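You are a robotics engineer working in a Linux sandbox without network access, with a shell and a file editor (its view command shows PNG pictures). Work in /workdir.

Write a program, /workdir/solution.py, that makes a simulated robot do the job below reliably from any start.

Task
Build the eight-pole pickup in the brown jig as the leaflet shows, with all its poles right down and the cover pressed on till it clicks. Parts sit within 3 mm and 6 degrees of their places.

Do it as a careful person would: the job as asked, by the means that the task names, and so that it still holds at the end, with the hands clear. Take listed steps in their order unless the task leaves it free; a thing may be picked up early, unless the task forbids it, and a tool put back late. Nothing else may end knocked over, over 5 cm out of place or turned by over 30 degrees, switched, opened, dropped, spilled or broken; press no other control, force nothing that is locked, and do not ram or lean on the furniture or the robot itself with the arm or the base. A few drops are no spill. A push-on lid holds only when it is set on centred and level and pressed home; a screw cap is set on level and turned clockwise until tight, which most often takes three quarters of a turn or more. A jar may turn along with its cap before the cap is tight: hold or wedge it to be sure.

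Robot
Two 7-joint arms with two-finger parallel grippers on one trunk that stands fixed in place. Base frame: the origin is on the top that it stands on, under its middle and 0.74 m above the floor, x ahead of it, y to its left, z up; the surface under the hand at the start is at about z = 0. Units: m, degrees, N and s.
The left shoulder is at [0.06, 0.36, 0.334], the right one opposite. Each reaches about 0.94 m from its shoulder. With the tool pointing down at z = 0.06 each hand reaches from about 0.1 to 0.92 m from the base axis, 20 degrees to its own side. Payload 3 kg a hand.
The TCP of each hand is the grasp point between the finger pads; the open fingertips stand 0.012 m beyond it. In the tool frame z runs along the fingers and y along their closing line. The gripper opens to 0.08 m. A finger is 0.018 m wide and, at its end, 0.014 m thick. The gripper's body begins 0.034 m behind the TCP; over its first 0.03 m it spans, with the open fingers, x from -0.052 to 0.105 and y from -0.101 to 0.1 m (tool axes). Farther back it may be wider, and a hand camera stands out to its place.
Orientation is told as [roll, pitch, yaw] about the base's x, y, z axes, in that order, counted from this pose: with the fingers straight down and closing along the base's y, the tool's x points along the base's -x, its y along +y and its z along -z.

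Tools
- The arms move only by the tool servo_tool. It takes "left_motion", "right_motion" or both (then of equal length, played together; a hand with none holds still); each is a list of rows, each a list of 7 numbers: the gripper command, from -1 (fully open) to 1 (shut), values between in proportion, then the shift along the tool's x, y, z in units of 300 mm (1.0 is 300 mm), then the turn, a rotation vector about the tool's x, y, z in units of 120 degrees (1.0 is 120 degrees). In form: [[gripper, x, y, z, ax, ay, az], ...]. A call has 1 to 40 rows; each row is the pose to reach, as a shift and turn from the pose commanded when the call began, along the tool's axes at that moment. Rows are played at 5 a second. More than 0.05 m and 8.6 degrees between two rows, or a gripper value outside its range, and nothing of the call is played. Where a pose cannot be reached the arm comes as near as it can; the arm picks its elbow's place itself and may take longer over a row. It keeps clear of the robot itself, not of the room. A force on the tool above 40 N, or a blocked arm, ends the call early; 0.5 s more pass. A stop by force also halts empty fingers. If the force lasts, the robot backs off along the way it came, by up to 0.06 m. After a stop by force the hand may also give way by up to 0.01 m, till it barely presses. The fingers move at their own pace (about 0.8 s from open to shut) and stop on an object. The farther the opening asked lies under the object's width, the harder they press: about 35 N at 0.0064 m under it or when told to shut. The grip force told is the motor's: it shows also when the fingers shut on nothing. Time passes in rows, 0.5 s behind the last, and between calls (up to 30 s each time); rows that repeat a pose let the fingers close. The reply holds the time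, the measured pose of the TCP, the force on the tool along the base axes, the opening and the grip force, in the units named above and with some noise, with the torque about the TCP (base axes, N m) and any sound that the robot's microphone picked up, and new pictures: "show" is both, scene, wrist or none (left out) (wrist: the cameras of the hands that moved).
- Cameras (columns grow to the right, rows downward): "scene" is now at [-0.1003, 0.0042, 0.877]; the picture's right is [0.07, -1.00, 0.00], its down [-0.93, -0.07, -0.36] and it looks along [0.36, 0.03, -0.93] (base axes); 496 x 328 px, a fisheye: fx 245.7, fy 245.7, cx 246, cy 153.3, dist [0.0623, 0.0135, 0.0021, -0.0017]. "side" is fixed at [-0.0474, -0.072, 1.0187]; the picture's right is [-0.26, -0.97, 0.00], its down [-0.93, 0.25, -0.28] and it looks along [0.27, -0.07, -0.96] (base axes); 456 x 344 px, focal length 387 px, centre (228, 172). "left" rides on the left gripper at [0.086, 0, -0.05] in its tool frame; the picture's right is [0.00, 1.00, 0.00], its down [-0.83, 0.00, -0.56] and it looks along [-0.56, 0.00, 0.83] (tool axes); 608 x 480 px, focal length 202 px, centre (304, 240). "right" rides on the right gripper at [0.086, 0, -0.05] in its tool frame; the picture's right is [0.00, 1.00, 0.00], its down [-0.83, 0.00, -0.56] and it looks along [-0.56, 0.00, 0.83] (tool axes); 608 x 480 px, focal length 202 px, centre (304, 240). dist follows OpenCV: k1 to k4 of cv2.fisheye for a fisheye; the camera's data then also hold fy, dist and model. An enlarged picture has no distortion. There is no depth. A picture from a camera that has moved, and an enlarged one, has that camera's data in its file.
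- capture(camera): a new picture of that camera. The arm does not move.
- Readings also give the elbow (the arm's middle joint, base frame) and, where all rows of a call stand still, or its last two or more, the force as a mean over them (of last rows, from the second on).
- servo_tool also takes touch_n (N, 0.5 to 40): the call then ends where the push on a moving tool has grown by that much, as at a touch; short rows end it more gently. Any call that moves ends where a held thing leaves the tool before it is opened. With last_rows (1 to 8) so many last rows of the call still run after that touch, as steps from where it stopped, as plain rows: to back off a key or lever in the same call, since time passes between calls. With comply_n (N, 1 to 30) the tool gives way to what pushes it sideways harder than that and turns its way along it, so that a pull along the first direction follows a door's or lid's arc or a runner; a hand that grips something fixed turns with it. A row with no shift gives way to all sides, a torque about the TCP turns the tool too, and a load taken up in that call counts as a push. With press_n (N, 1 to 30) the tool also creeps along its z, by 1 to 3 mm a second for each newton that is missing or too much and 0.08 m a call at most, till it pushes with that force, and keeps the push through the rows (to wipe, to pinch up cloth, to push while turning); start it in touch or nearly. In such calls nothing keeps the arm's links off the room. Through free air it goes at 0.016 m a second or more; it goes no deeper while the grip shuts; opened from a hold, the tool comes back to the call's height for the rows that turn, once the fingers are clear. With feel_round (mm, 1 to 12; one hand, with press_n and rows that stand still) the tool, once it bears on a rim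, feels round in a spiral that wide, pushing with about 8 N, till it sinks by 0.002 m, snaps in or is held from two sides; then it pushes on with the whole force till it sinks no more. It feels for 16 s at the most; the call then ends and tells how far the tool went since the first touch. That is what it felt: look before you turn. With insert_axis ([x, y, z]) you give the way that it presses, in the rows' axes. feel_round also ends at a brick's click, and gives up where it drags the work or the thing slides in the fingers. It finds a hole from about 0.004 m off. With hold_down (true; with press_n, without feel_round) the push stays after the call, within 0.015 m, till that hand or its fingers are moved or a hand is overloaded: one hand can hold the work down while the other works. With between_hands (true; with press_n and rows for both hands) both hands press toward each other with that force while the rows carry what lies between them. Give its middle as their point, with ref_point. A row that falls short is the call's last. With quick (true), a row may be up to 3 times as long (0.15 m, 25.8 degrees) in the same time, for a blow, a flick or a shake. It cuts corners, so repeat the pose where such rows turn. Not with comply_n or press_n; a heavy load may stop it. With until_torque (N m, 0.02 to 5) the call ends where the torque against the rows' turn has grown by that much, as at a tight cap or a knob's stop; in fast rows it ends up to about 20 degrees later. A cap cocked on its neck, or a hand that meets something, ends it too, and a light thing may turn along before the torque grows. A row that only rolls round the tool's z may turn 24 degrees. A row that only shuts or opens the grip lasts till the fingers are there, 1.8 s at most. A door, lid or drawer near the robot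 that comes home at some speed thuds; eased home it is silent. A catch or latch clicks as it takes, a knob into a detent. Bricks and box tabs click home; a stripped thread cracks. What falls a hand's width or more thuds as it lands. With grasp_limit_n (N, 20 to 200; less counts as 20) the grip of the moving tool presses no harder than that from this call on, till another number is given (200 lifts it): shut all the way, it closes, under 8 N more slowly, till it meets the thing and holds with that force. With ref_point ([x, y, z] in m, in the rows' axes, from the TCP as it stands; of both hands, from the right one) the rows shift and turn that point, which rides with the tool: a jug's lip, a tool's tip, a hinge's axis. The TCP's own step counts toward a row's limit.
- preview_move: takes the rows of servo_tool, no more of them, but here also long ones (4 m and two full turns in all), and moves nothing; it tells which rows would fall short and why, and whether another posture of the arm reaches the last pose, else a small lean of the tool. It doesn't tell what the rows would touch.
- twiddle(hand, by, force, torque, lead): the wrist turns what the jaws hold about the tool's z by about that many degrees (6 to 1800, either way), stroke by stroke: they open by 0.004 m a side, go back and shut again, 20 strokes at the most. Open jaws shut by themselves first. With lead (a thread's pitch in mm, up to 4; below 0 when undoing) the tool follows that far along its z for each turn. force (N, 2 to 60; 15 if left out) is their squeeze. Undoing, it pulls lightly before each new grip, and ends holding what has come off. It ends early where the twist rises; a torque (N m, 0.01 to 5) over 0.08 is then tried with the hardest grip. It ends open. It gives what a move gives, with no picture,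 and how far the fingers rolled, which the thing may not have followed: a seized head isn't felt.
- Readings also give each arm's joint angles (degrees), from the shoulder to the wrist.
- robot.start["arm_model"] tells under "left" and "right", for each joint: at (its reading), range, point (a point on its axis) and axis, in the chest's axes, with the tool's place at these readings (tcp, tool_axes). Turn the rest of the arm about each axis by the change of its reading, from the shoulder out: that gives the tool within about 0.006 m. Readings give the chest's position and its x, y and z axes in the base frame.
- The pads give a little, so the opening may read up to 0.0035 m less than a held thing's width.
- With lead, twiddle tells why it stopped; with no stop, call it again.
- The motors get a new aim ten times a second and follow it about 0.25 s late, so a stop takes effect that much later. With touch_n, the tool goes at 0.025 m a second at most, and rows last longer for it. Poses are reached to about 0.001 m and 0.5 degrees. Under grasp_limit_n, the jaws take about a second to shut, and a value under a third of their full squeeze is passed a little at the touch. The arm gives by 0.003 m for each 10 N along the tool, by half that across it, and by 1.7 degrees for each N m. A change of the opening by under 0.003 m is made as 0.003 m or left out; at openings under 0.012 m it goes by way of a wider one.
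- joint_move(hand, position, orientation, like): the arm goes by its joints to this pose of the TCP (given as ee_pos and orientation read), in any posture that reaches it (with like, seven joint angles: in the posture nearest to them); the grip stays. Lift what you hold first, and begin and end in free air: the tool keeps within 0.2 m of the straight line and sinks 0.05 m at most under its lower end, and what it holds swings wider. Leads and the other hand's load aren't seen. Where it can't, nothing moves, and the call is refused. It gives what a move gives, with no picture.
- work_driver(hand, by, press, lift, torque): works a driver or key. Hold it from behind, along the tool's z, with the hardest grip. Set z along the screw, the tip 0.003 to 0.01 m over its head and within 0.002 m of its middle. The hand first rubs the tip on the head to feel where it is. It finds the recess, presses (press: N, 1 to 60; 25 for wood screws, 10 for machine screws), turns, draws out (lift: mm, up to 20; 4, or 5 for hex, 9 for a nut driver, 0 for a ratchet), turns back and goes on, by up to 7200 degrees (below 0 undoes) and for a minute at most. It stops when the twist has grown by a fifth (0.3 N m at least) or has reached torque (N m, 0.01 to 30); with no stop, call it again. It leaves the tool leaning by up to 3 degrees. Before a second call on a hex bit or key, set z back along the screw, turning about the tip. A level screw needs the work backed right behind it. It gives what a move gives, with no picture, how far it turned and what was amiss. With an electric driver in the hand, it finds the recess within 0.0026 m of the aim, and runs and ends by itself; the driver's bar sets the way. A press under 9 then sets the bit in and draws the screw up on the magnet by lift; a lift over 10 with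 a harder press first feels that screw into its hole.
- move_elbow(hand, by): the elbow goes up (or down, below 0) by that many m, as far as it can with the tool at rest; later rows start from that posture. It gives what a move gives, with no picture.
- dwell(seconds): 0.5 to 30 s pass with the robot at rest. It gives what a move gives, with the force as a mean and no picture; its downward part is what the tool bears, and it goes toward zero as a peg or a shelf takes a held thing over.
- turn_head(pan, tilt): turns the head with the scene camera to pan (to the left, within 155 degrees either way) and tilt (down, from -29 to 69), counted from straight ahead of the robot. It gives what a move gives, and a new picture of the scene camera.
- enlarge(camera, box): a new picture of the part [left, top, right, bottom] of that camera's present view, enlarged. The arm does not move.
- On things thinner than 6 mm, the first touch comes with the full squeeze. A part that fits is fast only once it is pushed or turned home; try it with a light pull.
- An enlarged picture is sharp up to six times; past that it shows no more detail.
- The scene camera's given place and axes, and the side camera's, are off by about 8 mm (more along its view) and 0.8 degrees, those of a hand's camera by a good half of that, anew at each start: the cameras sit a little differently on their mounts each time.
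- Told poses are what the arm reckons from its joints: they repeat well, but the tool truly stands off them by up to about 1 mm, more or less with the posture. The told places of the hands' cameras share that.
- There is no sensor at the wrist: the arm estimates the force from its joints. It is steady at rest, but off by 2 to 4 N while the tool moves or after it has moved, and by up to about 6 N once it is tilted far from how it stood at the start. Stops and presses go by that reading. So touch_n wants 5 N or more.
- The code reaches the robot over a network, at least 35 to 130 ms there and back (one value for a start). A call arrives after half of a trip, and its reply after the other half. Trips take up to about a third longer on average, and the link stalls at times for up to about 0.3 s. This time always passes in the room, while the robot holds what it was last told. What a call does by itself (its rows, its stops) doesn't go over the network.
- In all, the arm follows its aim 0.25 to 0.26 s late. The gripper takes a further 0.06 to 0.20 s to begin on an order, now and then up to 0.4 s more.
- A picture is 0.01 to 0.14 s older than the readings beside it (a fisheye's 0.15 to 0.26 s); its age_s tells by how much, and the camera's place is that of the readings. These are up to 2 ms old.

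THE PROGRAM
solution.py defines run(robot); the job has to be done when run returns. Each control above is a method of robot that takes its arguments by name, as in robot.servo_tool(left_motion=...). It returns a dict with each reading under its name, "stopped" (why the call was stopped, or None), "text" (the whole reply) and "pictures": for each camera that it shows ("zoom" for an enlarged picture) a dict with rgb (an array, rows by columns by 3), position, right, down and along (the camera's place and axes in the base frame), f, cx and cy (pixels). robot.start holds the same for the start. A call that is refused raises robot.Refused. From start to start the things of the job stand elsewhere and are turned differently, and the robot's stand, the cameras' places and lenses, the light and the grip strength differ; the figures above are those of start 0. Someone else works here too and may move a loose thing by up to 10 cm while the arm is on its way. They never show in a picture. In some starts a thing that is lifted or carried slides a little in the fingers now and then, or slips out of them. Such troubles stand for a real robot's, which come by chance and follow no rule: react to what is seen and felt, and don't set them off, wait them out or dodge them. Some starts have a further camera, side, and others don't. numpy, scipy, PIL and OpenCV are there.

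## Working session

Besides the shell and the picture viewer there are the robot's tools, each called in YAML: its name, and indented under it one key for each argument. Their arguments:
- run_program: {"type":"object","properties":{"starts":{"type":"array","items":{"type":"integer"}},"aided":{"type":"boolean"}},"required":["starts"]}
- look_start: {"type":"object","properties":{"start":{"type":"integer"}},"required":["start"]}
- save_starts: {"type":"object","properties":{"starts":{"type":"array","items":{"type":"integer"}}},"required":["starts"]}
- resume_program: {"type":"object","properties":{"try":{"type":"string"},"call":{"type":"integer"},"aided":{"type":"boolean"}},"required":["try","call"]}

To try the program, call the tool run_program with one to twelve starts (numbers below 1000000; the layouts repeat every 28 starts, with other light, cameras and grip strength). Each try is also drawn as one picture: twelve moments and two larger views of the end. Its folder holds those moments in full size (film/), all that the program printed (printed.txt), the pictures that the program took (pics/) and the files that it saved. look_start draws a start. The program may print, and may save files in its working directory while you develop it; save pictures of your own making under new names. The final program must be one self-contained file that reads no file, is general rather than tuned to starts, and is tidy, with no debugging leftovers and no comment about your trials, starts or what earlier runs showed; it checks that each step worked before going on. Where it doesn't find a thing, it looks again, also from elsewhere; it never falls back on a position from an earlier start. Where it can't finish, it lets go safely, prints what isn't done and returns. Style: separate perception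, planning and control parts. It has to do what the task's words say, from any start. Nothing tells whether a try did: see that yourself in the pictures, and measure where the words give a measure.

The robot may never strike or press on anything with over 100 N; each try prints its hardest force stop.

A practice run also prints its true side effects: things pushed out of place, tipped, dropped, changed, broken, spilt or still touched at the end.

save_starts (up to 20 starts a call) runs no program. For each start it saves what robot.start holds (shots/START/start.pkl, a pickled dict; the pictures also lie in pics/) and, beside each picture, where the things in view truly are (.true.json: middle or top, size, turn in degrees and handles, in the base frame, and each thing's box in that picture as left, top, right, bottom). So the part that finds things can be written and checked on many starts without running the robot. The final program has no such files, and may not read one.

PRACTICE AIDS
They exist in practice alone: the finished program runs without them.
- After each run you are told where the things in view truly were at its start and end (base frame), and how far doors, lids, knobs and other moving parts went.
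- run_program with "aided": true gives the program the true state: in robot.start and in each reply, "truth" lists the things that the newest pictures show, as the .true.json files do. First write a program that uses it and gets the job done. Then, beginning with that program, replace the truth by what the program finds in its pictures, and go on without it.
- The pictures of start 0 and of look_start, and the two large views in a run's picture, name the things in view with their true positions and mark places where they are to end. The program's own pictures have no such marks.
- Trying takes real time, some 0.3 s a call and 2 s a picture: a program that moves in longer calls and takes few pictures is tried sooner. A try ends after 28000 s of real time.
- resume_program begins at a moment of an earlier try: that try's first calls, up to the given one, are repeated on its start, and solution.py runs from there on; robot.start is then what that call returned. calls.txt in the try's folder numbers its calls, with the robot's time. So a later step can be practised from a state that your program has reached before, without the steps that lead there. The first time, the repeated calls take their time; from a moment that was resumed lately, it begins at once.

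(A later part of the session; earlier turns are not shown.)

```bash
cd /workdir && cat src/45_inspection.py src/50_kinematics.py; sed -n 1,250p src/60_planning.py
```

```text
# ----------------------------------------------------------------------------- close looks

def bounds_of(thing, margin=6.0):
    (x, y), z = thing.shape.size[:2] / 2 + margin, thing.shape.size[2]
    return transform(thing.pose, Solid.box((-x, x), (-y, y), (-margin / 2, z + margin / 2)).corners)


def along_sight(pose, point, view, height):
    """The pose moved along the line of sight to one of its points, till that point has the given height.

    One picture tells a direction much better than a distance, and heights on the bench are known.
    """
    point = transform(pose, point)
    ray = point - view.eye
    return shifted(pose, ray * (height - point[2]) / ray[2])


def share_seen(thing, view, screens):
    return len(Outline(view, thing.shape, thing.pose, screens).points) / len(thing.shape.points)


def sighting(thing, view, screens, shift=4.0, turn=3.0, focus=None):
    """The fit of a resting thing near its last place; it is most exact at the focus."""
    turn = 0.0 if thing.shape is POLE and not is_lying(thing.pose) else turn
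    depth = 0.2 if thing.shape is POLE else 1.0
    fit = locate(thing.shape, thing.pose, [view], on_table(thing.pose, shift, turn, 0),
                 on_table(thing.pose, shift, turn, depth), screens)
    focus = thing.place if focus is None else focus
    fit.pose = along_sight(fit.pose, transform(inverse(thing.pose), focus), view, focus[2])
    return fit


class Grip:
    """A part in the fingers: its pose in the tool frame, taken while it still rests on the bench."""

    def __init__(self, thing, tool, view, screens):
        self.thing = thing
        fit = self.fit(thing.pose, view, screens, (2.5, 0.6, 2.5, 0, 0, 0), 0.3)
        self.support, self.seen = fit.support, inverse(tool) @ fit.pose
        self.pose = inverse(tool) @ along_sight(fit.pose, (0, 0, 0), view, thing.pose[2, 3])

    def fit(self, guess, view, screens, span, swing, depth=1.5):
        return locate(self.thing.shape, guess, [view], span, (1.5, 0.4, depth, 0.2, swing, 0.2), screens)

    def follow_slide(self, tool, view, screens):
        """Takes account of how the part has moved in the fingers; False if it does not show."""
        before = tool @ self.seen
        fit = self.fit(before, view, screens, (6, 0, 6, 0, 9, 0), 4.0)
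        slide = motion_of(inverse(before) @ along_sight(fit.pose, (0, 0, 0), view, before[2, 3]))
        if fit.support > 0.3 and (abs(slide[0]) > 0.45 or abs(slide[4]) > 1.5):
            change = inverse(tool) @ fit.pose @ inverse(self.seen)
            self.seen, self.pose = change @ self.seen, change @ self.pose
        self.thing.pose = tool @ self.pose
        return fit.support > 0.3

    @property
    def load(self):
        return [self.thing.shape.hull.placed(self.pose)]


def seated_fit(thing, view, screens):
    """The fit of a part that has been let go at its seat, however it has come to rest."""
    if thing.shape is POLE:
        return locate(POLE_HEAD, thing.pose, [view], (2.5, 2.5, 0, 0, 0, 0), (2.5, 2.5, 0, 0, 0, 0), screens)
    swings = np.degrees(3 / thing.shape.size[1::-1].clip(30))
    return locate(thing.shape, thing.pose, [view], (3, 2, 0, swings[0], 1.6 * swings[1], 2), (3, 3, 2, 5, 5, 3), screens)


def seated_pose(thing, view, screens):
    """Where a part lies in its seat, or None if it is not there or not right down."""
    fit, (length, width, height) = seated_fit(thing, view, screens), thing.shape.size
    pose = along_sight(fit.pose, (0, 0, height), view, thing.pose[2, 3] + height)
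    astray = np.linalg.norm(transform(pose, (0, 0, height)) - transform(thing.pose, (0, 0, height)))
    uneven = np.abs(pose[2, :2] * (length, width)).max()
    if fit.support > (0.45 if thing.shape is POLE else 0.3) and astray < (1.3 if thing.shape is POLE else 2.4) and uneven < 2:
        return flattened(pose, thing.pose[2, 3])
    return None


# =============================================================================
# Planning: the arms' reach
# =============================================================================

def spin(axis, angles):
    """Rotation matrices about one axis, for an array of angles in radians."""
    cross = np.cross(np.eye(3), axis)
    angles = np.asarray(angles)[..., None, None]
    return np.eye(3) + np.sin(angles) * cross + (1 - np.cos(angles)) * cross @ cross


def turned(rotations, vectors):
    return (rotations @ np.asarray(vectors)[..., None])[..., 0]


def angle_about(axis, start, end):
    return np.arctan2(np.cross(start, end) @ axis, (start * end).sum(axis=-1) - (start @ axis) * (end @ axis))


def two_turns(outer, inner, start, end, branch):
    """Angles about two square axes, the inner one first, that take start to end; NaN if none do."""
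    along_outer, along_inner = end @ outer, start @ inner
    rest = (start * start).sum(axis=-1) - along_outer ** 2 - along_inner ** 2
    across = branch * np.sqrt(np.where(rest >= 0, rest, np.nan))
    middle = along_outer[..., None] * outer + along_inner[..., None] * inner + across[..., None] * np.cross(outer, inner)
    return angle_about(outer, middle, end), angle_about(inner, start, middle)


class Linkage:
    """Kinematics of one arm, from the model that the robot tells."""

    def __init__(self, start, hand):
        model = start["arm_model"][hand]
        chest = frame(np.array(start["chest axes"]).T, 1000 * np.array(start["chest position"]))
        self.rest, self.limits = np.array(model["at"]), np.array(model["range"])
        self.points = transform(chest, 1000 * np.array(model["point"]))
        self.axes = unit(np.array(model["axis"]) @ chest[:3, :3].T)
        tool = Rotation.from_matrix(np.array(model["tool_axes"]).T).as_matrix()
        self.tool = chest @ frame(tool, 1000 * np.array(model["tcp"]))
        self.shoulder = self.points[1]

    def postures(self, tool):
        """All postures that put the tool there, with the last joint in steps of four degrees."""
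        shoulder, elbow, wrist, flange = self.points[[1, 3, 5, 6]]
        last = np.radians(np.arange(*self.limits[6], 4.0) - self.rest[6])
        last, wrist_branch, shoulder_branch = (grid.ravel() for grid in np.meshgrid(last, (-1, 1), (-1, 1)))
        move = tool @ inverse(self.tool)
        rotation = move[:3, :3] @ spin(self.axes[6], -last)
        reach = transform(move, flange) + turned(rotation, wrist - flange) - shoulder
        upper, fore = shoulder - elbow, wrist - elbow
        cosine = (upper @ upper + fore @ fore - (reach ** 2).sum(axis=1)) / (
            2 * np.linalg.norm(upper) * np.linalg.norm(fore))
        opened = angle_about(self.axes[3], fore, upper)
        bend = opened - np.sign(opened) * np.arccos(np.where(np.abs(cosine) <= 1, cosine, np.nan))
        back = elbow + turned(spin(self.axes[3], -bend), upper) - wrist
        roll, pitch = two_turns(self.axes[4], self.axes[5], turned(rotation.transpose(0, 2, 1), -reach), back,
                                wrist_branch)
        ball = rotation @ spin(self.axes[5], -pitch) @ spin(self.axes[4], -roll) @ spin(self.axes[3], -bend)
        pan, lift = two_turns(self.axes[0], self.axes[1], np.tile(self.axes[2], (len(last), 1)), ball @ self.axes[2],
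                              shoulder_branch)
        twisted = spin(self.axes[1], -lift) @ spin(self.axes[0], -pan) @ ball @ self.axes[1]
        twist = angle_about(self.axes[2], self.axes[1], twisted)
        joints = self.rest + np.degrees(np.stack([pan, lift, twist, bend, roll, pitch, last], axis=1))
        middle = self.limits.mean(axis=1)
        joints = (joints - middle + 180) % 360 - 180 + middle
        return joints[self.slack(joints) > 0]

    def slack(self, joints):
        """Degrees left to the nearest joint limit."""
        return np.minimum(joints - self.limits[:, 0], self.limits[:, 1] - joints).min(axis=-1)

    def skeleton(self, joints):
        """The joints' places and the tool's pose, for an array of postures."""
        joints = np.atleast_2d(joints)
        rotation, shift = np.tile(np.eye(3), (len(joints), 1, 1)), np.zeros((len(joints), 3))
        places = []
        for point, axis, angles in zip(self.points, self.axes, np.radians(joints - self.rest).T):
            places.append(rotation @ point + shift)
            rotation = rotation @ spin(axis, angles)
            shift = places[-1] - rotation @ point
        moves = np.tile(np.eye(4), (len(joints), 1, 1))
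        moves[:, :3, :3], moves[:, :3, 3] = rotation, shift
        return np.stack(places, axis=1), moves @ self.tool


COLUMNS = (((60, 360, 0), (60, 360, 333), 0), ((60, -360, 0), (60, -360, 333), 0), ((0, 0, 0), (-130, 0, 850), 25))
HAND_POINTS = np.vstack([*(solid.corners for solid in BODY_SOLIDS[:3]), [(0, 0, -130), (0, 0, -207), (0, 0, -250)]])
HAND_BERTH = np.r_[np.full(len(HAND_POINTS) - 3, 98.0), 120, 120, 120]
FOREARM_BERTH = 183.0


class Reach:
    """Which postures of one arm keep clear of the robot itself and of the leaflets."""

    def __init__(self, linkage, bench):
        self.linkage, self.bench = linkage, bench
        self.refused, self._known = [], {}

    def clearance(self, joints):
        """Millimetres to spare in each of these postures, and the height of its elbow."""
        places, tools = self.linkage.skeleton(joints)
        hand = HAND_POINTS @ tools[:, :3, :3].transpose(0, 2, 1) + tools[:, None, :3, 3]
        elbow, wrist = places[:, 3], places[:, 5]
        forearm = wrist[:, None] + np.array([0, 0.15, 0.3, 0.6, 1.0])[:, None] * (elbow - wrist)[:, None]
        spare = [forearm[..., 2] - 125, elbow[:, 2:] - 200]
        for foot, top, slimmer in COLUMNS:
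            axis = np.array(foot, float), np.array(top, float)
            spare.append(distance_to_segment(hand, *axis) - HAND_BERTH + slimmer)
            spare.append(distance_to_segment(forearm, *axis) - FOREARM_BERTH + 2 * slimmer)
        spare += [leaflet.hull.distance(forearm) - 100 for leaflet in self.bench.leaflets]
        return np.hstack(spare).min(axis=1), elbow[:, 2]

    def options(self, tool):
        """The clear postures that reach this pose, and how awkward each is."""
        joints = self.linkage.postures(tool)
        joints = joints[(self.linkage.slack(joints) > 4) & (joints[:, 3] > 37)]
        if not len(joints):
            return joints, np.zeros(0)
        spare, elbow = self.clearance(joints)
        shortages = np.stack([20 - self.linkage.slack(joints), 55 - joints[:, 3], 20 - spare, (420 - elbow) / 8])
        strain = ((shortages.clip(0) / 12) ** 2).sum(axis=0) + ((joints[:, [2, 4]] / 70) ** 2).sum(axis=1)
        return joints[spare > 0], strain[spare > 0]

    def near(self, tool, joints):
        """The clear posture for this pose that is the best to go to from the given one, or None."""
        options, strain = self.options(tool)
        return options[np.argmin(np.linalg.norm(options - joints, axis=1) / 15 + strain)] if len(options) else None

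    def plain_turn(self, tool, joints):
        """The change of yaw on the way from this posture to the pose; None if the arm has to be rearranged."""
        goal = self.near(tool, joints)
        if goal is None or np.abs(goal - joints)[[2, 4]].max() > 60 or min(goal[5], joints[5]) < 8:
            return None
        poses = self.linkage.skeleton(np.linspace(joints, goal, 20))[1]
        return wrapped(np.diff([station_of(pose)[3] for pose in poses])).sum()

    def best(self, tool):
        """The least strain and its posture for working at this pose and just above it."""
        if any(np.all(np.array(gap_between(tool, other)) < (25, 12)) for other in self.refused):
            return np.inf, None
        key = tuple(station_of(tool).round())
        if key not in self._known:
            self._known[key] = np.inf, None
            low, low_strain = self.options(tool)
            high, high_strain = self.options(raised(tool, 40)) if len(low) else (low, low_strain)
            if len(high):
                change = np.linalg.norm(low[:, None] - high, axis=2)
                strain = np.maximum(low_strain[:, None], high_strain) + ((change - 15).clip(0) / 10) ** 2
                if strain.min() < 12:
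                    self._known[key] = strain.min(), low[strain.min(axis=1).argmin()]
        return self._known[key]


# ----------------------------------------------------------------------------- room for the hand

FOOT_OUTLINE = [(x, side * y) for side in (-1, 1) for x, y in ((73, 12), (62, 38), (10, 90), (-15, 98), (-150, 98))]
ARM_FEET = [Solid.prism(FOOT_OUTLINE, 0, 140).placed(motion(60, y)) for y in (-360, 360)]
CRUISING_HEIGHT = 40.0
FINGER_MARGIN, BODY_MARGIN = 1.0, 3.0


class Room:
    """The solids that a hand has to keep clear of."""

    def __init__(self, bench, without=()):
        self.solids = [*ARM_FEET, *bench.guitar, *bench.jig.solids,
                       *(LEAFLET.hull.placed(leaflet.pose @ motion(-5)) for leaflet in bench.leaflets),
                       *(thing.hull for thing in bench.fixtures + bench.loose if thing not in without)]
        for thing in bench.built:
            self.solids += thing.solids if thing.shape is BASEPLATE else [thing.hull]
        self.lows = np.array([solid.low for solid in self.solids])
        self.highs = np.array([solid.high for solid in self.solids])
        self._admitted = {}

    def gap(self, solid, enough):
        """The distance to the nearest solid, if it is less than enough."""
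        near = np.flatnonzero((np.maximum(self.lows - solid.high, solid.low - self.highs) < enough).all(axis=1))
        return min([enough, *(solid.separation(self.solids[k]) for k in near)])

    def spare(self, tool, opening, load=(), rise=0.0, enough=0.0):
        """Millimetres to spare beyond the margins, for a hand that may rise straight up from here."""
        fingers = finger_solids(round(opening, 1))
        for solid, margin in [*((solid, FINGER_MARGIN) for solid in [*fingers, *load]),
                              *((solid, BODY_MARGIN) for solid in BODY_SOLIDS)]:
            solid = solid.placed(tool).swept(rise * UP) if rise else solid.placed(tool)
            enough = min(self.gap(solid, enough + margin), solid.low[2]) - margin
            if enough < 0:
                break
        return enough

    def admits(self, tool, opening, rise=25.0):
        key = (tool.tobytes(), opening, rise)
        if key not in self._admitted:
            self._admitted[key] = self.spare(tool, opening, rise=rise) >= 0
        return self._admitted[key]


def lowest_point(tool, load=()):
    return min(solid.placed(tool).low[2] for solid in [*finger_solids(20.0), *BODY_SOLIDS[:3], *load])


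def passing_height(bench, *others):
    """The height at which a hand and its load pass over the parts, loose or built."""
    return max([CRUISING_HEIGHT, *(thing.hull.high[2] + 9 for thing in [*bench.built, *bench.loose, *others])])


def hovering(tool, floor, load=()):
    """The lowest pose above this one at which the hand and its load are over that floor."""
    return raised(tool, max(0.0, floor - lowest_point(tool, load)))


# ----------------------------------------------------------------------------- routes

def between(start, end, stride=20.0, turn=10.0):
    """Poses from one station to another, the last included."""
    count = int(max(np.linalg.norm(end[:3] - start[:3]) / stride, np.abs(end[3:] - start[3:]).max() / turn)) + 1
    return [tool_pose(*(start + (end - start) * (k + 1) / count)) for k in range(count)]


def is_free(room, poses, opening, load):
    """Whether the hand keeps its distance along the way, or at least as much as it has at the ends."""
    ends = (poses[0], poses[-1])
    wanted = min(room.spare(pose, opening, load, enough=6.0) for pose in ends) - 0.5
    floor = min(CRUISING_HEIGHT, *(lowest_point(pose, load) for pose in ends)) - 3
    return all(lowest_point(pose, load) > floor and room.spare(pose, opening, load, enough=6.0) >= wanted
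               for pose in poses[1:-1])


def servo_routes(room, start, goal, turn, opening, load):
    """Paths of the tool that are free, the plainest first; turn is a hint of the change of yaw."""
    first, last = station_of(start), station_of(goal)
    last[3] = first[3] + turn + wrapped(last[3] - first[3] - turn)
    middle = (first + last) / 2
    for extra, via in itertools.product((0, 18, 45, 120), (None, (320, middle[1]), (370, middle[1]), (250, -150))):
        height = min(first[2], last[2]) + extra
        stations = [np.r_[end[:2], max(end[2], height), end[3:]] for end in (first, last)]
        if via is not None:
            stations[1:1] = [np.r_[via, end[2:]] for end in stations]
        stations = [first, *stations, last]
        legs = [leg for leg in zip(stations, stations[1:]) if np.abs(leg[1] - leg[0]).max() > 0.5]
        if is_free(room, [start, *(pose for leg in legs for pose in between(*leg)), goal], opening, load):
            paths = [between(*leg, 150, 40) for leg in legs]
            yield [pose for path in paths for pose in [*path, path[-1]]][:-2] + [goal]


def joint_routes(room, reach, start, goal, opening, load):
    """Series of postures from one to another that are free, the shortest first."""
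    def tool_at(joints):
        return reach.linkage.skeleton(joints)[1]

    def above(joints):
        tool = tool_at(joints)[0]
        outward = unit((tool[:3, 3] - reach.linkage.shoulder) * (1, 1, 0))
        lifted = (reach.near(shifted(tool, shift), joints) for shift in (90 * UP, 90 * UP + 70 * outward, 260 * UP))
        return [None, *(posture for posture in lifted if posture is not None)]

    hubs = [None]
    for place in ((300, 0.6 * reach.linkage.shoulder[1], 400), (330, 1.3 * reach.linkage.shoulder[1], 400)):
        hub = reach.best(tool_pose(*place))[1]
        if hub is not None:
            hubs.append(np.r_[hub[:6], (start[6] + goal[6]) / 2])
    routes = [np.array([posture for posture in (start, *stops, goal) if posture is not None])
              for stops in itertools.product(above(start), hubs, above(goal))]
    for route in sorted(routes, key=lambda route: np.linalg.norm(np.diff(route, axis=0), axis=1).sum()):
        legs = [np.linspace(a, b, int(np.abs(b - a).max() / 5) + 2) for a, b in zip(route, route[1:])]
        spare = reach.clearance(np.vstack(legs))[0]
        if spare.min() > min(spare[0], 0) - 8 and is_free(room, tool_at(np.vstack(legs)), opening, load):
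            yield [posture for leg in legs for posture in leg[:0:-12][::-1]]


# ----------------------------------------------------------------------------- moves

@dataclass(frozen=True)
class Handling:
    """How a kind of part is taken, dragged and set in."""
    tips: tuple      # heights of the fingertips over its foot
    offsets: tuple   # places of the grip along it
    back: tuple      # height of the face that the fingertips drag it by, and their opening
    mouth: float     # height over its seat at which it begins to enter
    entry: float     # how far it has to have entered before it is let go


HANDLING = {
    BASEPLATE: Handling((1.5, 3.8), (0, 6, -6, 15, -15, 25, -25, 34, -34), (2.2, 2.0), 2.85, 2.5),
    MAGNET: Handling((3.3,), (0, 8, -8, 16, -16, 23, -23), (6.0, 22.0), 4.7, 1.4),
    COIL: Handling((7.0,), (0, 10, -10, 20, -20, 28, -28), (12.0, 36.0), 10.0, 3.5),
    POLE: Handling((15.0, 18.5), (0,), (24.0, 0.0), 17.8, 6.0),
    COVER: Handling((4.0, 9.0), (0, 10, -10, 20, -20, 32, -32), (16.0, 40.0), 19.5, 19.0),
}


@dataclass(eq=False)
class Seat:
    """The place of a part, counted from the thing that it goes on or into."""
    shape: Shape
    mate: Thing
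    offset: np.ndarray

    @property
    def pose(self):
        return self.mate.pose @ self.offset


@dataclass
class Stance:
    """A pose of the tool that is free and in reach."""
    tool: np.ndarray
    opening: float
    cost: float
    posture: np.ndarray


@dataclass
class Move:
    """A part is carried, or dragged, from where the hand meets it to where the hand leaves it."""
    hand: str
    thing: Thing
    hold: np.ndarray
    start: Stance
    end: Stance
    cost: float
    seat: Seat = None
    drags: bool = False


def open_seats(bench, shape):
    """The seats for this kind of part that are still empty."""
    def built(kind):
        return [thing for thing in bench.built if thing.shape is kind]

    if shape is BASEPLATE:
        seats = [Seat(shape, bench.jig, motion(z=JIG_TOP))]
    elif shape is POLE:
```

```bash
cd /workdir && sed -n 250,470p src/60_planning.py; cat src/70_control.py
```

```text
    elif shape is POLE:
        seats = [Seat(shape, coil, motion(x, 0, -5.8)) for coil in built(COIL) for x in HOLE_PLACES]
    else:
        offsets = {MAGNET: [(0, 0, 2.2)], COIL: [(0, y, 8.0) for y in ROW_PLACES], COVER: [(0, 0, 7.0)]}[shape]
        seats = [Seat(shape, built(BASEPLATE)[0], motion(*offset)) for offset in offsets]
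    return [seat for seat in seats if all(gap_between(seat.pose, thing.pose)[0] > 6 for thing in built(shape))]


def tip_to_tool(pitch):
    """Where the TCP is from the fingers' lowest corner, along and above the bench."""
    sine, cosine = np.sin(np.radians(abs(pitch))), np.cos(np.radians(pitch))
    return np.sign(pitch) * (FINGERTIP * sine - 9 * cosine), FINGERTIP * cosine + 9 * sine


def holds_on(thing):
    """Poses of the tool in the frame of a part, each with a cost."""
    if thing.shape is POLE and is_lying(thing.pose):
        return [((pitch - 47) ** 2 / 900, inverse(LYING_POLE) @ tool_pose(
            8 + tip_to_tool(abs(pitch))[0], 0, 0.8 + tip_to_tool(pitch)[1], 180 * (pitch < 0), pitch))
            for pitch in (47, 43, 50, -26)]
    handling = HANDLING[thing.shape]
    return [(((pitch - 4) / 18) ** 2 + (offset / 18) ** 2 + 0.3 * rank,
             tool_pose(offset, 0, tip + tip_to_tool(pitch)[1], 0, pitch))
            for pitch in (0, 10, -10, 20, -20, 30, -27, 40, -33) for offset in handling.offsets
            for rank, tip in enumerate(handling.tips)]


def likenesses(shape, pose):
    """The poses in which a part is the same as in this one."""
    if shape is POLE and is_lying(pose):
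        middle, heading = transform(pose, (0, 0, 12)), np.degrees(np.arctan2(pose[1, 2], pose[0, 2]))
        return [motion(*(middle - 4.75 * UP), rz=heading + turn) @ LYING_POLE for turn in (0, 180)]
    return [pose @ motion(rz=turn) for turn in range(0, 360, 15 if shape is POLE else 180)]


def stood_up(tool, foot):
    """The tool turned back about a pole's foot as far as the pole still rights itself, to keep the hand off the bench."""
    pitch = station_of(tool)[4]
    back = np.clip(pitch, -31, 45) - pitch
    pivot = frame(tool[:3, :3], foot[:3, 3])
    return raised(pivot @ motion(ry=np.clip(back, -13, 13)) @ inverse(pivot) @ tool, abs(back) / 12)


def lowest_release(room, shape, tool):
    """The least lift over this pose at which the fingers have room to open, and their opening."""
    handling = HANDLING[shape]
    for lift in np.arange(0, handling.mouth - handling.entry + 1.1, 0.5):
        for opening in shape.size[1] + np.array([7.0, 4.5]):
            if room.admits(raised(tool, lift), opening):
                return lift, opening
    return None, None


class Planner:
    """Chooses the next move towards getting a part into its seat."""

    def __init__(self, bench, arms):
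        self.bench, self.arms = bench, arms
        self.reach = {hand: Reach(arm.linkage, bench) for hand, arm in arms.items()}
        self.hand, self.tried = "left", []

    def stance(self, hand, tool, room, openings):
        """The stance with the first of these openings that there is room for, or None."""
        for rank, opening in enumerate(openings):
            if room.admits(tool, opening):
                strain, posture = self.reach[hand].best(tool)
                return None if posture is None else Stance(tool, opening, strain + rank, posture)
        return None

    def pick(self, hand, thing, tool, room):
        return self.stance(hand, tool, room, thing.shape.size[1] + np.array([11.0, 7.0, 4.5]))

    def releases(self, hand, shape, hold, goal, room, seated):
        """The stances that let a part go at the goal, or as high over a seat as it may be."""
        handling = HANDLING[shape]
        for pose in likenesses(shape, goal):
            tool = raised(pose @ hold, handling.mouth - handling.entry) if seated else stood_up(pose @ hold, pose)
            stance = self.stance(hand, tool, room, shape.size[1] + np.array([7.0, 4.5]))
            if stance:
                stance.tool = pose @ hold if seated else tool
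                yield stance

    def ways_to_take(self, thing, room, limit):
        """Effort, hand, hold and stances of each way that costs less than the limit; the plainest first."""
        choices = [(cost + 2.5 * (hand != self.hand), hand, hold) for cost, hold in holds_on(thing) for hand in HANDS]
        for effort, hand, hold in sorted(choices, key=lambda choice: choice[0]):
            if effort >= limit():
                return
            stances = [self.pick(hand, thing, pose @ hold, room) for pose in likenesses(thing.shape, thing.pose)]
            stances = [stance for stance in stances if stance and effort + stance.cost < limit()]
            if stances:
                yield effort, hand, hold, stances

    def transfer(self, thing, goal, room, limit, seat=None):
        """The best way to carry a part to the goal at less than this cost, or None."""
        best = None
        for effort, hand, hold, starts in self.ways_to_take(thing, room, lambda: best.cost if best else limit):
            for end, start in itertools.product(self.releases(hand, thing.shape, hold, goal, room, bool(seat)), starts):
                way = np.linalg.norm(start.posture - end.posture) + np.linalg.norm(start.posture - self.arms[hand].joints) / 2
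                cost = effort + start.cost + end.cost + way / 300 + self.reluctance(start.tool)
                if cost < (best.cost if best else limit):
                    best = Move(hand, thing, hold, start, end, cost, seat)
        return best

    def reluctance(self, tool):
        """A cost on what has been tried before."""
        return 1.5 * sum(np.all(np.array(gap_between(tool, other)) < (5, 8)) for other in self.tried)

    def is_handy(self, shape, pose, room):
        """Whether a part that lies so can be taken plainly, with room to spare."""
        tip, opening = HANDLING[shape].tips[0], shape.size[1] + 13
        tools = (pose @ motion(rz=turn) @ tool_pose(offset, 0, tip + tip_to_tool(pitch)[1], 0, pitch)
                 for pitch in (0, 20) for offset in (0, 16, -16) for turn in (0, 180))
        return any(room.admits(tool, opening) and min(self.reach[hand].best(tool)[0] for hand in HANDS) < 5
                   for tool in tools)

    def free_spots(self, thing, origin, room, shun=None):
        """Poses on the open bench for this part, the roomy ones near the origin first."""
        (_, low), (_, high) = self.bench.area(200)
        spots = [motion(x, y, rz=yaw) for x in range(120, 420, 20) for y in np.arange(low, high, 20)
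                 for yaw in ((0,) if thing.shape is POLE else (0, 45, 90, 135))]
        spine = np.linspace(-0.5, 0.5, 5)[:, None] * (thing.shape.size[0] - thing.shape.size[1], 0, 0) + 3 * UP
        points = np.array([transform(spot, spine) for spot in spots])
        space = np.min([solid.distance(points).min(axis=1) for solid in room.solids], axis=0) - thing.shape.size[1] / 2
        places = points[:, 2]
        costs = np.linalg.norm(places - origin, axis=1) / 8 - np.minimum(space, 35)
        if shun is not None:
            costs += (120 - np.linalg.norm(places - shun.place, axis=1)).clip(0)
        return [spots[k] for k in np.argsort(costs) if space[k] > 15]

    def relay(self, thing, seat):
        """A move to a spot from which the part can go into its seat."""
        room, moves = Room(self.bench, [thing]), []
        if not any(self.ways_to_take(thing, room, lambda: 18)):
            return None
        for spot in self.free_spots(thing, (thing.place + seat.pose[:3, 3]) / 2, room)[:120:2]:
            onward = self.transfer(Thing(thing.shape, spot), seat.pose, room, 8, seat)
            move = onward and self.transfer(thing, spot, room, min([30, *(move.cost for move in moves)]) - onward.cost)
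            if move:
                move.cost += onward.cost
                moves.append(move)
            if len(moves) > 2:
                break
        return moves[-1] if moves else None

    def set_aside(self, thing, shun):
        room = Room(self.bench, [thing])
        moves = (self.transfer(thing, spot, room, 12) for spot in self.free_spots(thing, thing.place, room, shun)[:20])
        return next(filter(None, moves), None)

    def presses(self, thing, room):
        """Cost, hand, hold and stance of each way to put the fingertips on a part's back; the best first."""
        (height, opening), found = HANDLING[thing.shape].back, []
        for hand, side, skew, pitch, aside in itertools.product(
                HANDS, (90, -90), (0, 20, -20), (0, -12, 15, -22, 30, -28, 42), (0, 4, -4)):
            along, above = tip_to_tool(pitch)
            hold = motion(rz=side + skew) @ tool_pose(along + aside, 0, height + above, 0, pitch)
            stance = None if skew and aside else self.stance(hand, thing.pose @ hold, room, [opening])
            if stance:
                effort = 2.5 * (hand != self.hand) + (pitch / 15) ** 2 + abs(aside) / 3 + abs(skew) / 8
                found.append((effort + stance.cost + self.reluctance(stance.tool), hand, hold, stance))
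        return sorted(found, key=lambda press: press[0])

    def drag(self, thing, room):
        """A move that draws a part along the bench by its back, to where it can be taken."""
        starts = self.presses(thing, room)[:24] if thing.shape is not POLE else []
        for poses in self.slides(thing, room) if starts else ():
            for cost, hand, hold, start in starts:
                end = self.stance(hand, poses[-1] @ hold, room, [start.opening])
                if end and all(room.admits(pose @ hold, start.opening, 0) for pose in poses[:-1]):
                    return Move(hand, thing, hold, start, end, cost + end.cost, drags=True)
        return None

    def slides(self, thing, room):
        """Free ways along the bench after most of which the part is handy; the shortest first."""
        steps = [(far * np.cos(way), far * np.sin(way), turn) for far in (14, 24, 36, 50, 66, 84)
                 for way in np.radians(range(0, 360, 30)) for turn in (0, 25, -25, 50, -50, 75, -75)]
        snug = room.gap(thing.hull, 3.0) - 0.5
        for x, y, turn in sorted(steps, key=lambda step: np.hypot(*step[:2]) + 0.5 * abs(step[2])):
            poses = [shifted(thing.pose @ motion(rz=share * turn), (share * x, share * y, 0))
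                     for share in (0.12, 0.25, 0.4, 0.55, 0.75, 1.0)]
            if (all(room.gap(thing.shape.hull.placed(pose), 3.0) >= snug for pose in poses[::-1])
                    and all(self.is_handy(thing.shape, pose, room) for pose in poses[-2:])):
                yield poses

    def unblock(self, thing):
        """A move of a loose neighbour that keeps this part from being taken or dragged."""
        others = [other for other in self.bench.loose if other is not thing]
        others = sorted(others, key=lambda other: other.hull.separation(thing.hull))[:4]
        for group in [*([other] for other in others), others[:2], others]:
            room = Room(self.bench, [thing, *group])
            if any(self.ways_to_take(thing, room, lambda: 12)) or self.drag(thing, room):
                for other in group:
                    move = self.set_aside(other, thing) or self.drag(other, Room(self.bench, [other]))
                    if move:
                        return move
        return None

    def direct(self, things, seats, limit):
        best = None
        for seat in seats:
            for thing in things:
                room = Room(self.bench, [thing])
                best = self.transfer(thing, seat.pose, room, best.cost - 0.7 if best else limit, seat) or best
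            if best:
                break
        return best

    def next_move(self, shape):
        """Straight into a seat if that can be done; else by way of the bench, or after making room."""
        here = self.arms[self.hand].pose[:3, 3]
        things = sorted((thing for thing in self.bench.loose if thing.shape is shape),
                        key=lambda thing: np.linalg.norm(thing.place - here))
        seats = open_seats(self.bench, shape)
        move = self.direct(things, seats[:1], 3) or self.direct(things, seats[:2], 9)
        for thing in things:
            move = move or self.relay(thing, seats[0]) or self.drag(thing, Room(self.bench, [thing]))
        move = move or self.direct(things, seats, 25)
        for thing in things:
            move = move or self.unblock(thing)
        return move


# =============================================================================
# Control
# =============================================================================

class Arm:
    """One arm with its gripper and its camera."""

    def __init__(self, robot, hand):
        self.robot, self.hand = robot, hand
        self.linkage = Linkage(robot.start, hand)
        self.reply = robot.start
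        self.aim, self.landings = self.pose, 10
        self.asked_opening = WIDE_OPEN
        self.mount, self.calibrated = CAMERA_MOUNT, False

    # ------------------------------------------------------------------------- readings

    def reading(self, name):
        return np.array(self.reply[f"{self.hand}_{name}"], float)

    @property
    def pose(self):
        rotation = Rotation.from_euler("xyz", self.reading("orientation"), degrees=True).as_matrix()
        return frame(rotation @ POINTING_DOWN, 1000 * self.reading("ee_pos"))

    @property
    def opening(self):
        return 1000 * float(self.reading("grip_width"))

    @property
    def joints(self):
        return self.reading("joint angles")

    @property
    def force(self):
        return self.reading("contact_force")

    # ------------------------------------------------------------------------- moving

    def rows(self, poses):
        grip = float(np.clip(1 - 2 * self.asked_opening / WIDE_OPEN, -1, 1))
        return [[grip, *map(float, motion_of(inverse(self.aim) @ pose) / np.repeat((300, 120), 3))] for pose in poses]

    def steps(self, path, stride, turn=7.5):
        poses = []
        for start, end in zip([self.aim, *path], path):
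            distance, angle = gap_between(start, end)
            count = int(max(distance / stride, angle / turn)) + 1
            poses += [blend(start, end, (k + 1) / count) for k in range(count)]
        return poses

    def shortfall(self, path):
        """What the robot says stands in the way of this path, or None."""
        reply = self.robot.preview_move(**{f"{self.hand}_motion": self.rows(self.steps(path, 150, 40))})
        return reply.get(f"{self.hand} hand would fall short")

    def follow(self, path, stride=40.0, opening=None, rest=1, **options):
        """Plays the path and tells whether the tool got to its end."""
        if opening is not None:
            self.asked_opening = opening
        poses = self.steps(path, stride)
        poses += poses[-1:] * rest
        for first in range(0, len(poses), 40):
            batch = poses[first:first + 40]
            distance, angle = gap_between(self.aim, batch[-1])
            self.reply = self.robot.servo_tool(**{f"{self.hand}_motion": self.rows(batch)}, **options)
            self.aim = batch[-1]
            pressed = "press_n" in options
            missed = np.any(np.array(gap_between(self.aim, self.pose)) > (6, 4)) and not pressed
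            if self.reply["stopped"] or missed or pressed:
                self.aim, self.landings = self.pose, 0
            elif distance + angle > 2 and self.force[2] < 5:
                self.landings += 1
                self.aim = blend(self.aim, self.pose, max(1 / self.landings, 0.1))
            if self.reply["stopped"] or missed:
                return False
        return True

    def set_opening(self, opening, **options):
        return self.follow([self.aim], opening=opening, **options)

    def align(self, goal, tolerance, radius=0.0):
        """Comes down onto the goal until points so far from the tool are about that near to their places."""
        for attempt in range(8):
            self.follow([raised(goal, 4), goal], stride=8)
            error = np.linalg.norm(self.pose[:2, 3] - goal[:2, 3])
            twist = radius * np.radians(motion_of(self.pose @ inverse(goal))[5])
            if np.hypot(error, twist) < tolerance * (1 + attempt / 10):
                return

    def lower(self, goal, touch=6.0):
        """Goes down to the goal or to a touch that a second try confirms; gives the height that is left."""
        for _ in range(4):
            before = self.pose[2, 3]
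            if self.follow([goal], stride=4, touch_n=touch) or self.pose[2, 3] - goal[2, 3] < 3 or before - self.pose[2, 3] < 1.5:
                break
        return self.pose[2, 3] - goal[2, 3]

    def press(self, force, path=(), **options):
        """Presses straight down, standing still or along a path."""
        self.follow(path or [self.aim], stride=3, rest=2 if path else 8, press_n=force,
                    insert_axis=(-self.aim[2, :3]).tolist(), **options)

    def raise_elbow(self):
        self.reply = self.robot.move_elbow(hand=self.hand, by=0.3)
        self.aim, self.landings = self.pose, 0

    def jump(self, like, goal=None):
        """Goes by the joints to this posture, or to the goal in the posture nearest to it."""
        goal = self.linkage.skeleton(like)[1][0] if goal is None else goal
        orientation = Rotation.from_matrix(goal[:3, :3] @ POINTING_DOWN).as_euler("xyz", degrees=True)
        try:
            self.reply = self.robot.joint_move(hand=self.hand, position=(goal[:3, 3] / 1000).tolist(),
                                               orientation=orientation.tolist(), like=list(map(float, like)))
        except self.robot.Refused:
            self.reply = {**self.reply, "stopped": None}
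            return False
        arrived = not self.reply["stopped"] and gap_between(goal, self.pose)[0] < 3
        self.aim, self.landings = (goal, 10) if arrived else (self.pose, 0)
        return arrived

    # ------------------------------------------------------------------------- looking

    def camera(self):
        """The view that the camera has now, without a picture."""
        picture = {"rgb": np.zeros((480, 608, 3), np.uint8), "f": 202.0, "cx": 304.0, "cy": 240.0}
        return self.view_of(picture)

    def view_of(self, picture):
        screens = [*(solid.placed(self.pose) for solid in hand_solids(self.opening)[:5]), *ARM_COLUMNS]
        return View(picture, self.pose @ self.mount, screens, round(self.opening, 1))

    def enlarged(self, middle, zoom):
        half = np.array([304.0, 240.0]) / zoom
        middle = np.clip(middle, half, (608, 480) - half)
        box = np.r_[middle - half, middle + half].clip(0, (608, 480, 608, 480))
        return self.view_of(self.robot.enlarge(camera=self.hand, box=box.tolist())["pictures"]["zoom"])

    def overview(self):
        return self.view_of(self.robot.capture(camera=self.hand)["pictures"][self.hand])

    def mosaic(self, points):
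        """Enlarged pictures that cover these points, joined into one view."""
        pixels, tile = self.camera().project(np.asarray(points, float)), np.array([152, 120])
        low, high = pixels.min(axis=0).clip(0), pixels.max(axis=0).clip(None, (608, 480))
        counts = np.ceil((high - low) / tile - 0.1).astype(int).clip(1, (3, 2))
        corner = np.clip((low + high - counts * tile) // 2, 0, (608, 480) - counts * tile)
        tiles = [[self.enlarged(corner + tile * (column + 0.5, row + 0.5), 4.0) for column in range(counts[0])]
                 for row in range(counts[1])]
        view = tiles[0][0]
        view.rgb = joined([[tile.rgb for tile in row] for row in tiles])
        return view

    def look_at(self, points):
        """The closest view that holds all these points."""
        pixels = (self.camera().project(np.asarray(points, float)) + 0.5).clip(0, (608, 480))
        low, high = pixels.min(axis=0), pixels.max(axis=0)
        zoom = np.clip(np.min((608, 480) / np.maximum(high - low, 1.0)), 1.0, 6.0)
        return self.enlarged((low + high) / 2, zoom)

    def calibrate(self):
        """Finds how the camera sits on the hand, from the fingers at two openings."""
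        self.mount, views = CAMERA_MOUNT, []
        for opening in (24.0, WIDE_OPEN):
            self.set_opening(opening, rest=4)
            bounds = Solid.box((-18, 18), (-opening / 2 - 32, opening / 2 + 32), (-34, 18)).corners
            view = self.look_at(transform(self.pose, bounds))
            view.pose, view.screens = CAMERA_MOUNT, []
            views.append(view)
        fit = Fit(np.eye(4))
        for span in (16, 4, 2):
            fit = locate(Fingers(), fit.pose, views, (span, span, span, 0, 0, 0), (5, 5, 5, 0.6, 0.6, 0.6))
        self.mount = inverse(fit.pose) @ CAMERA_MOUNT
        self.calibrated = fit.support > 0.65
        return self.calibrated
```

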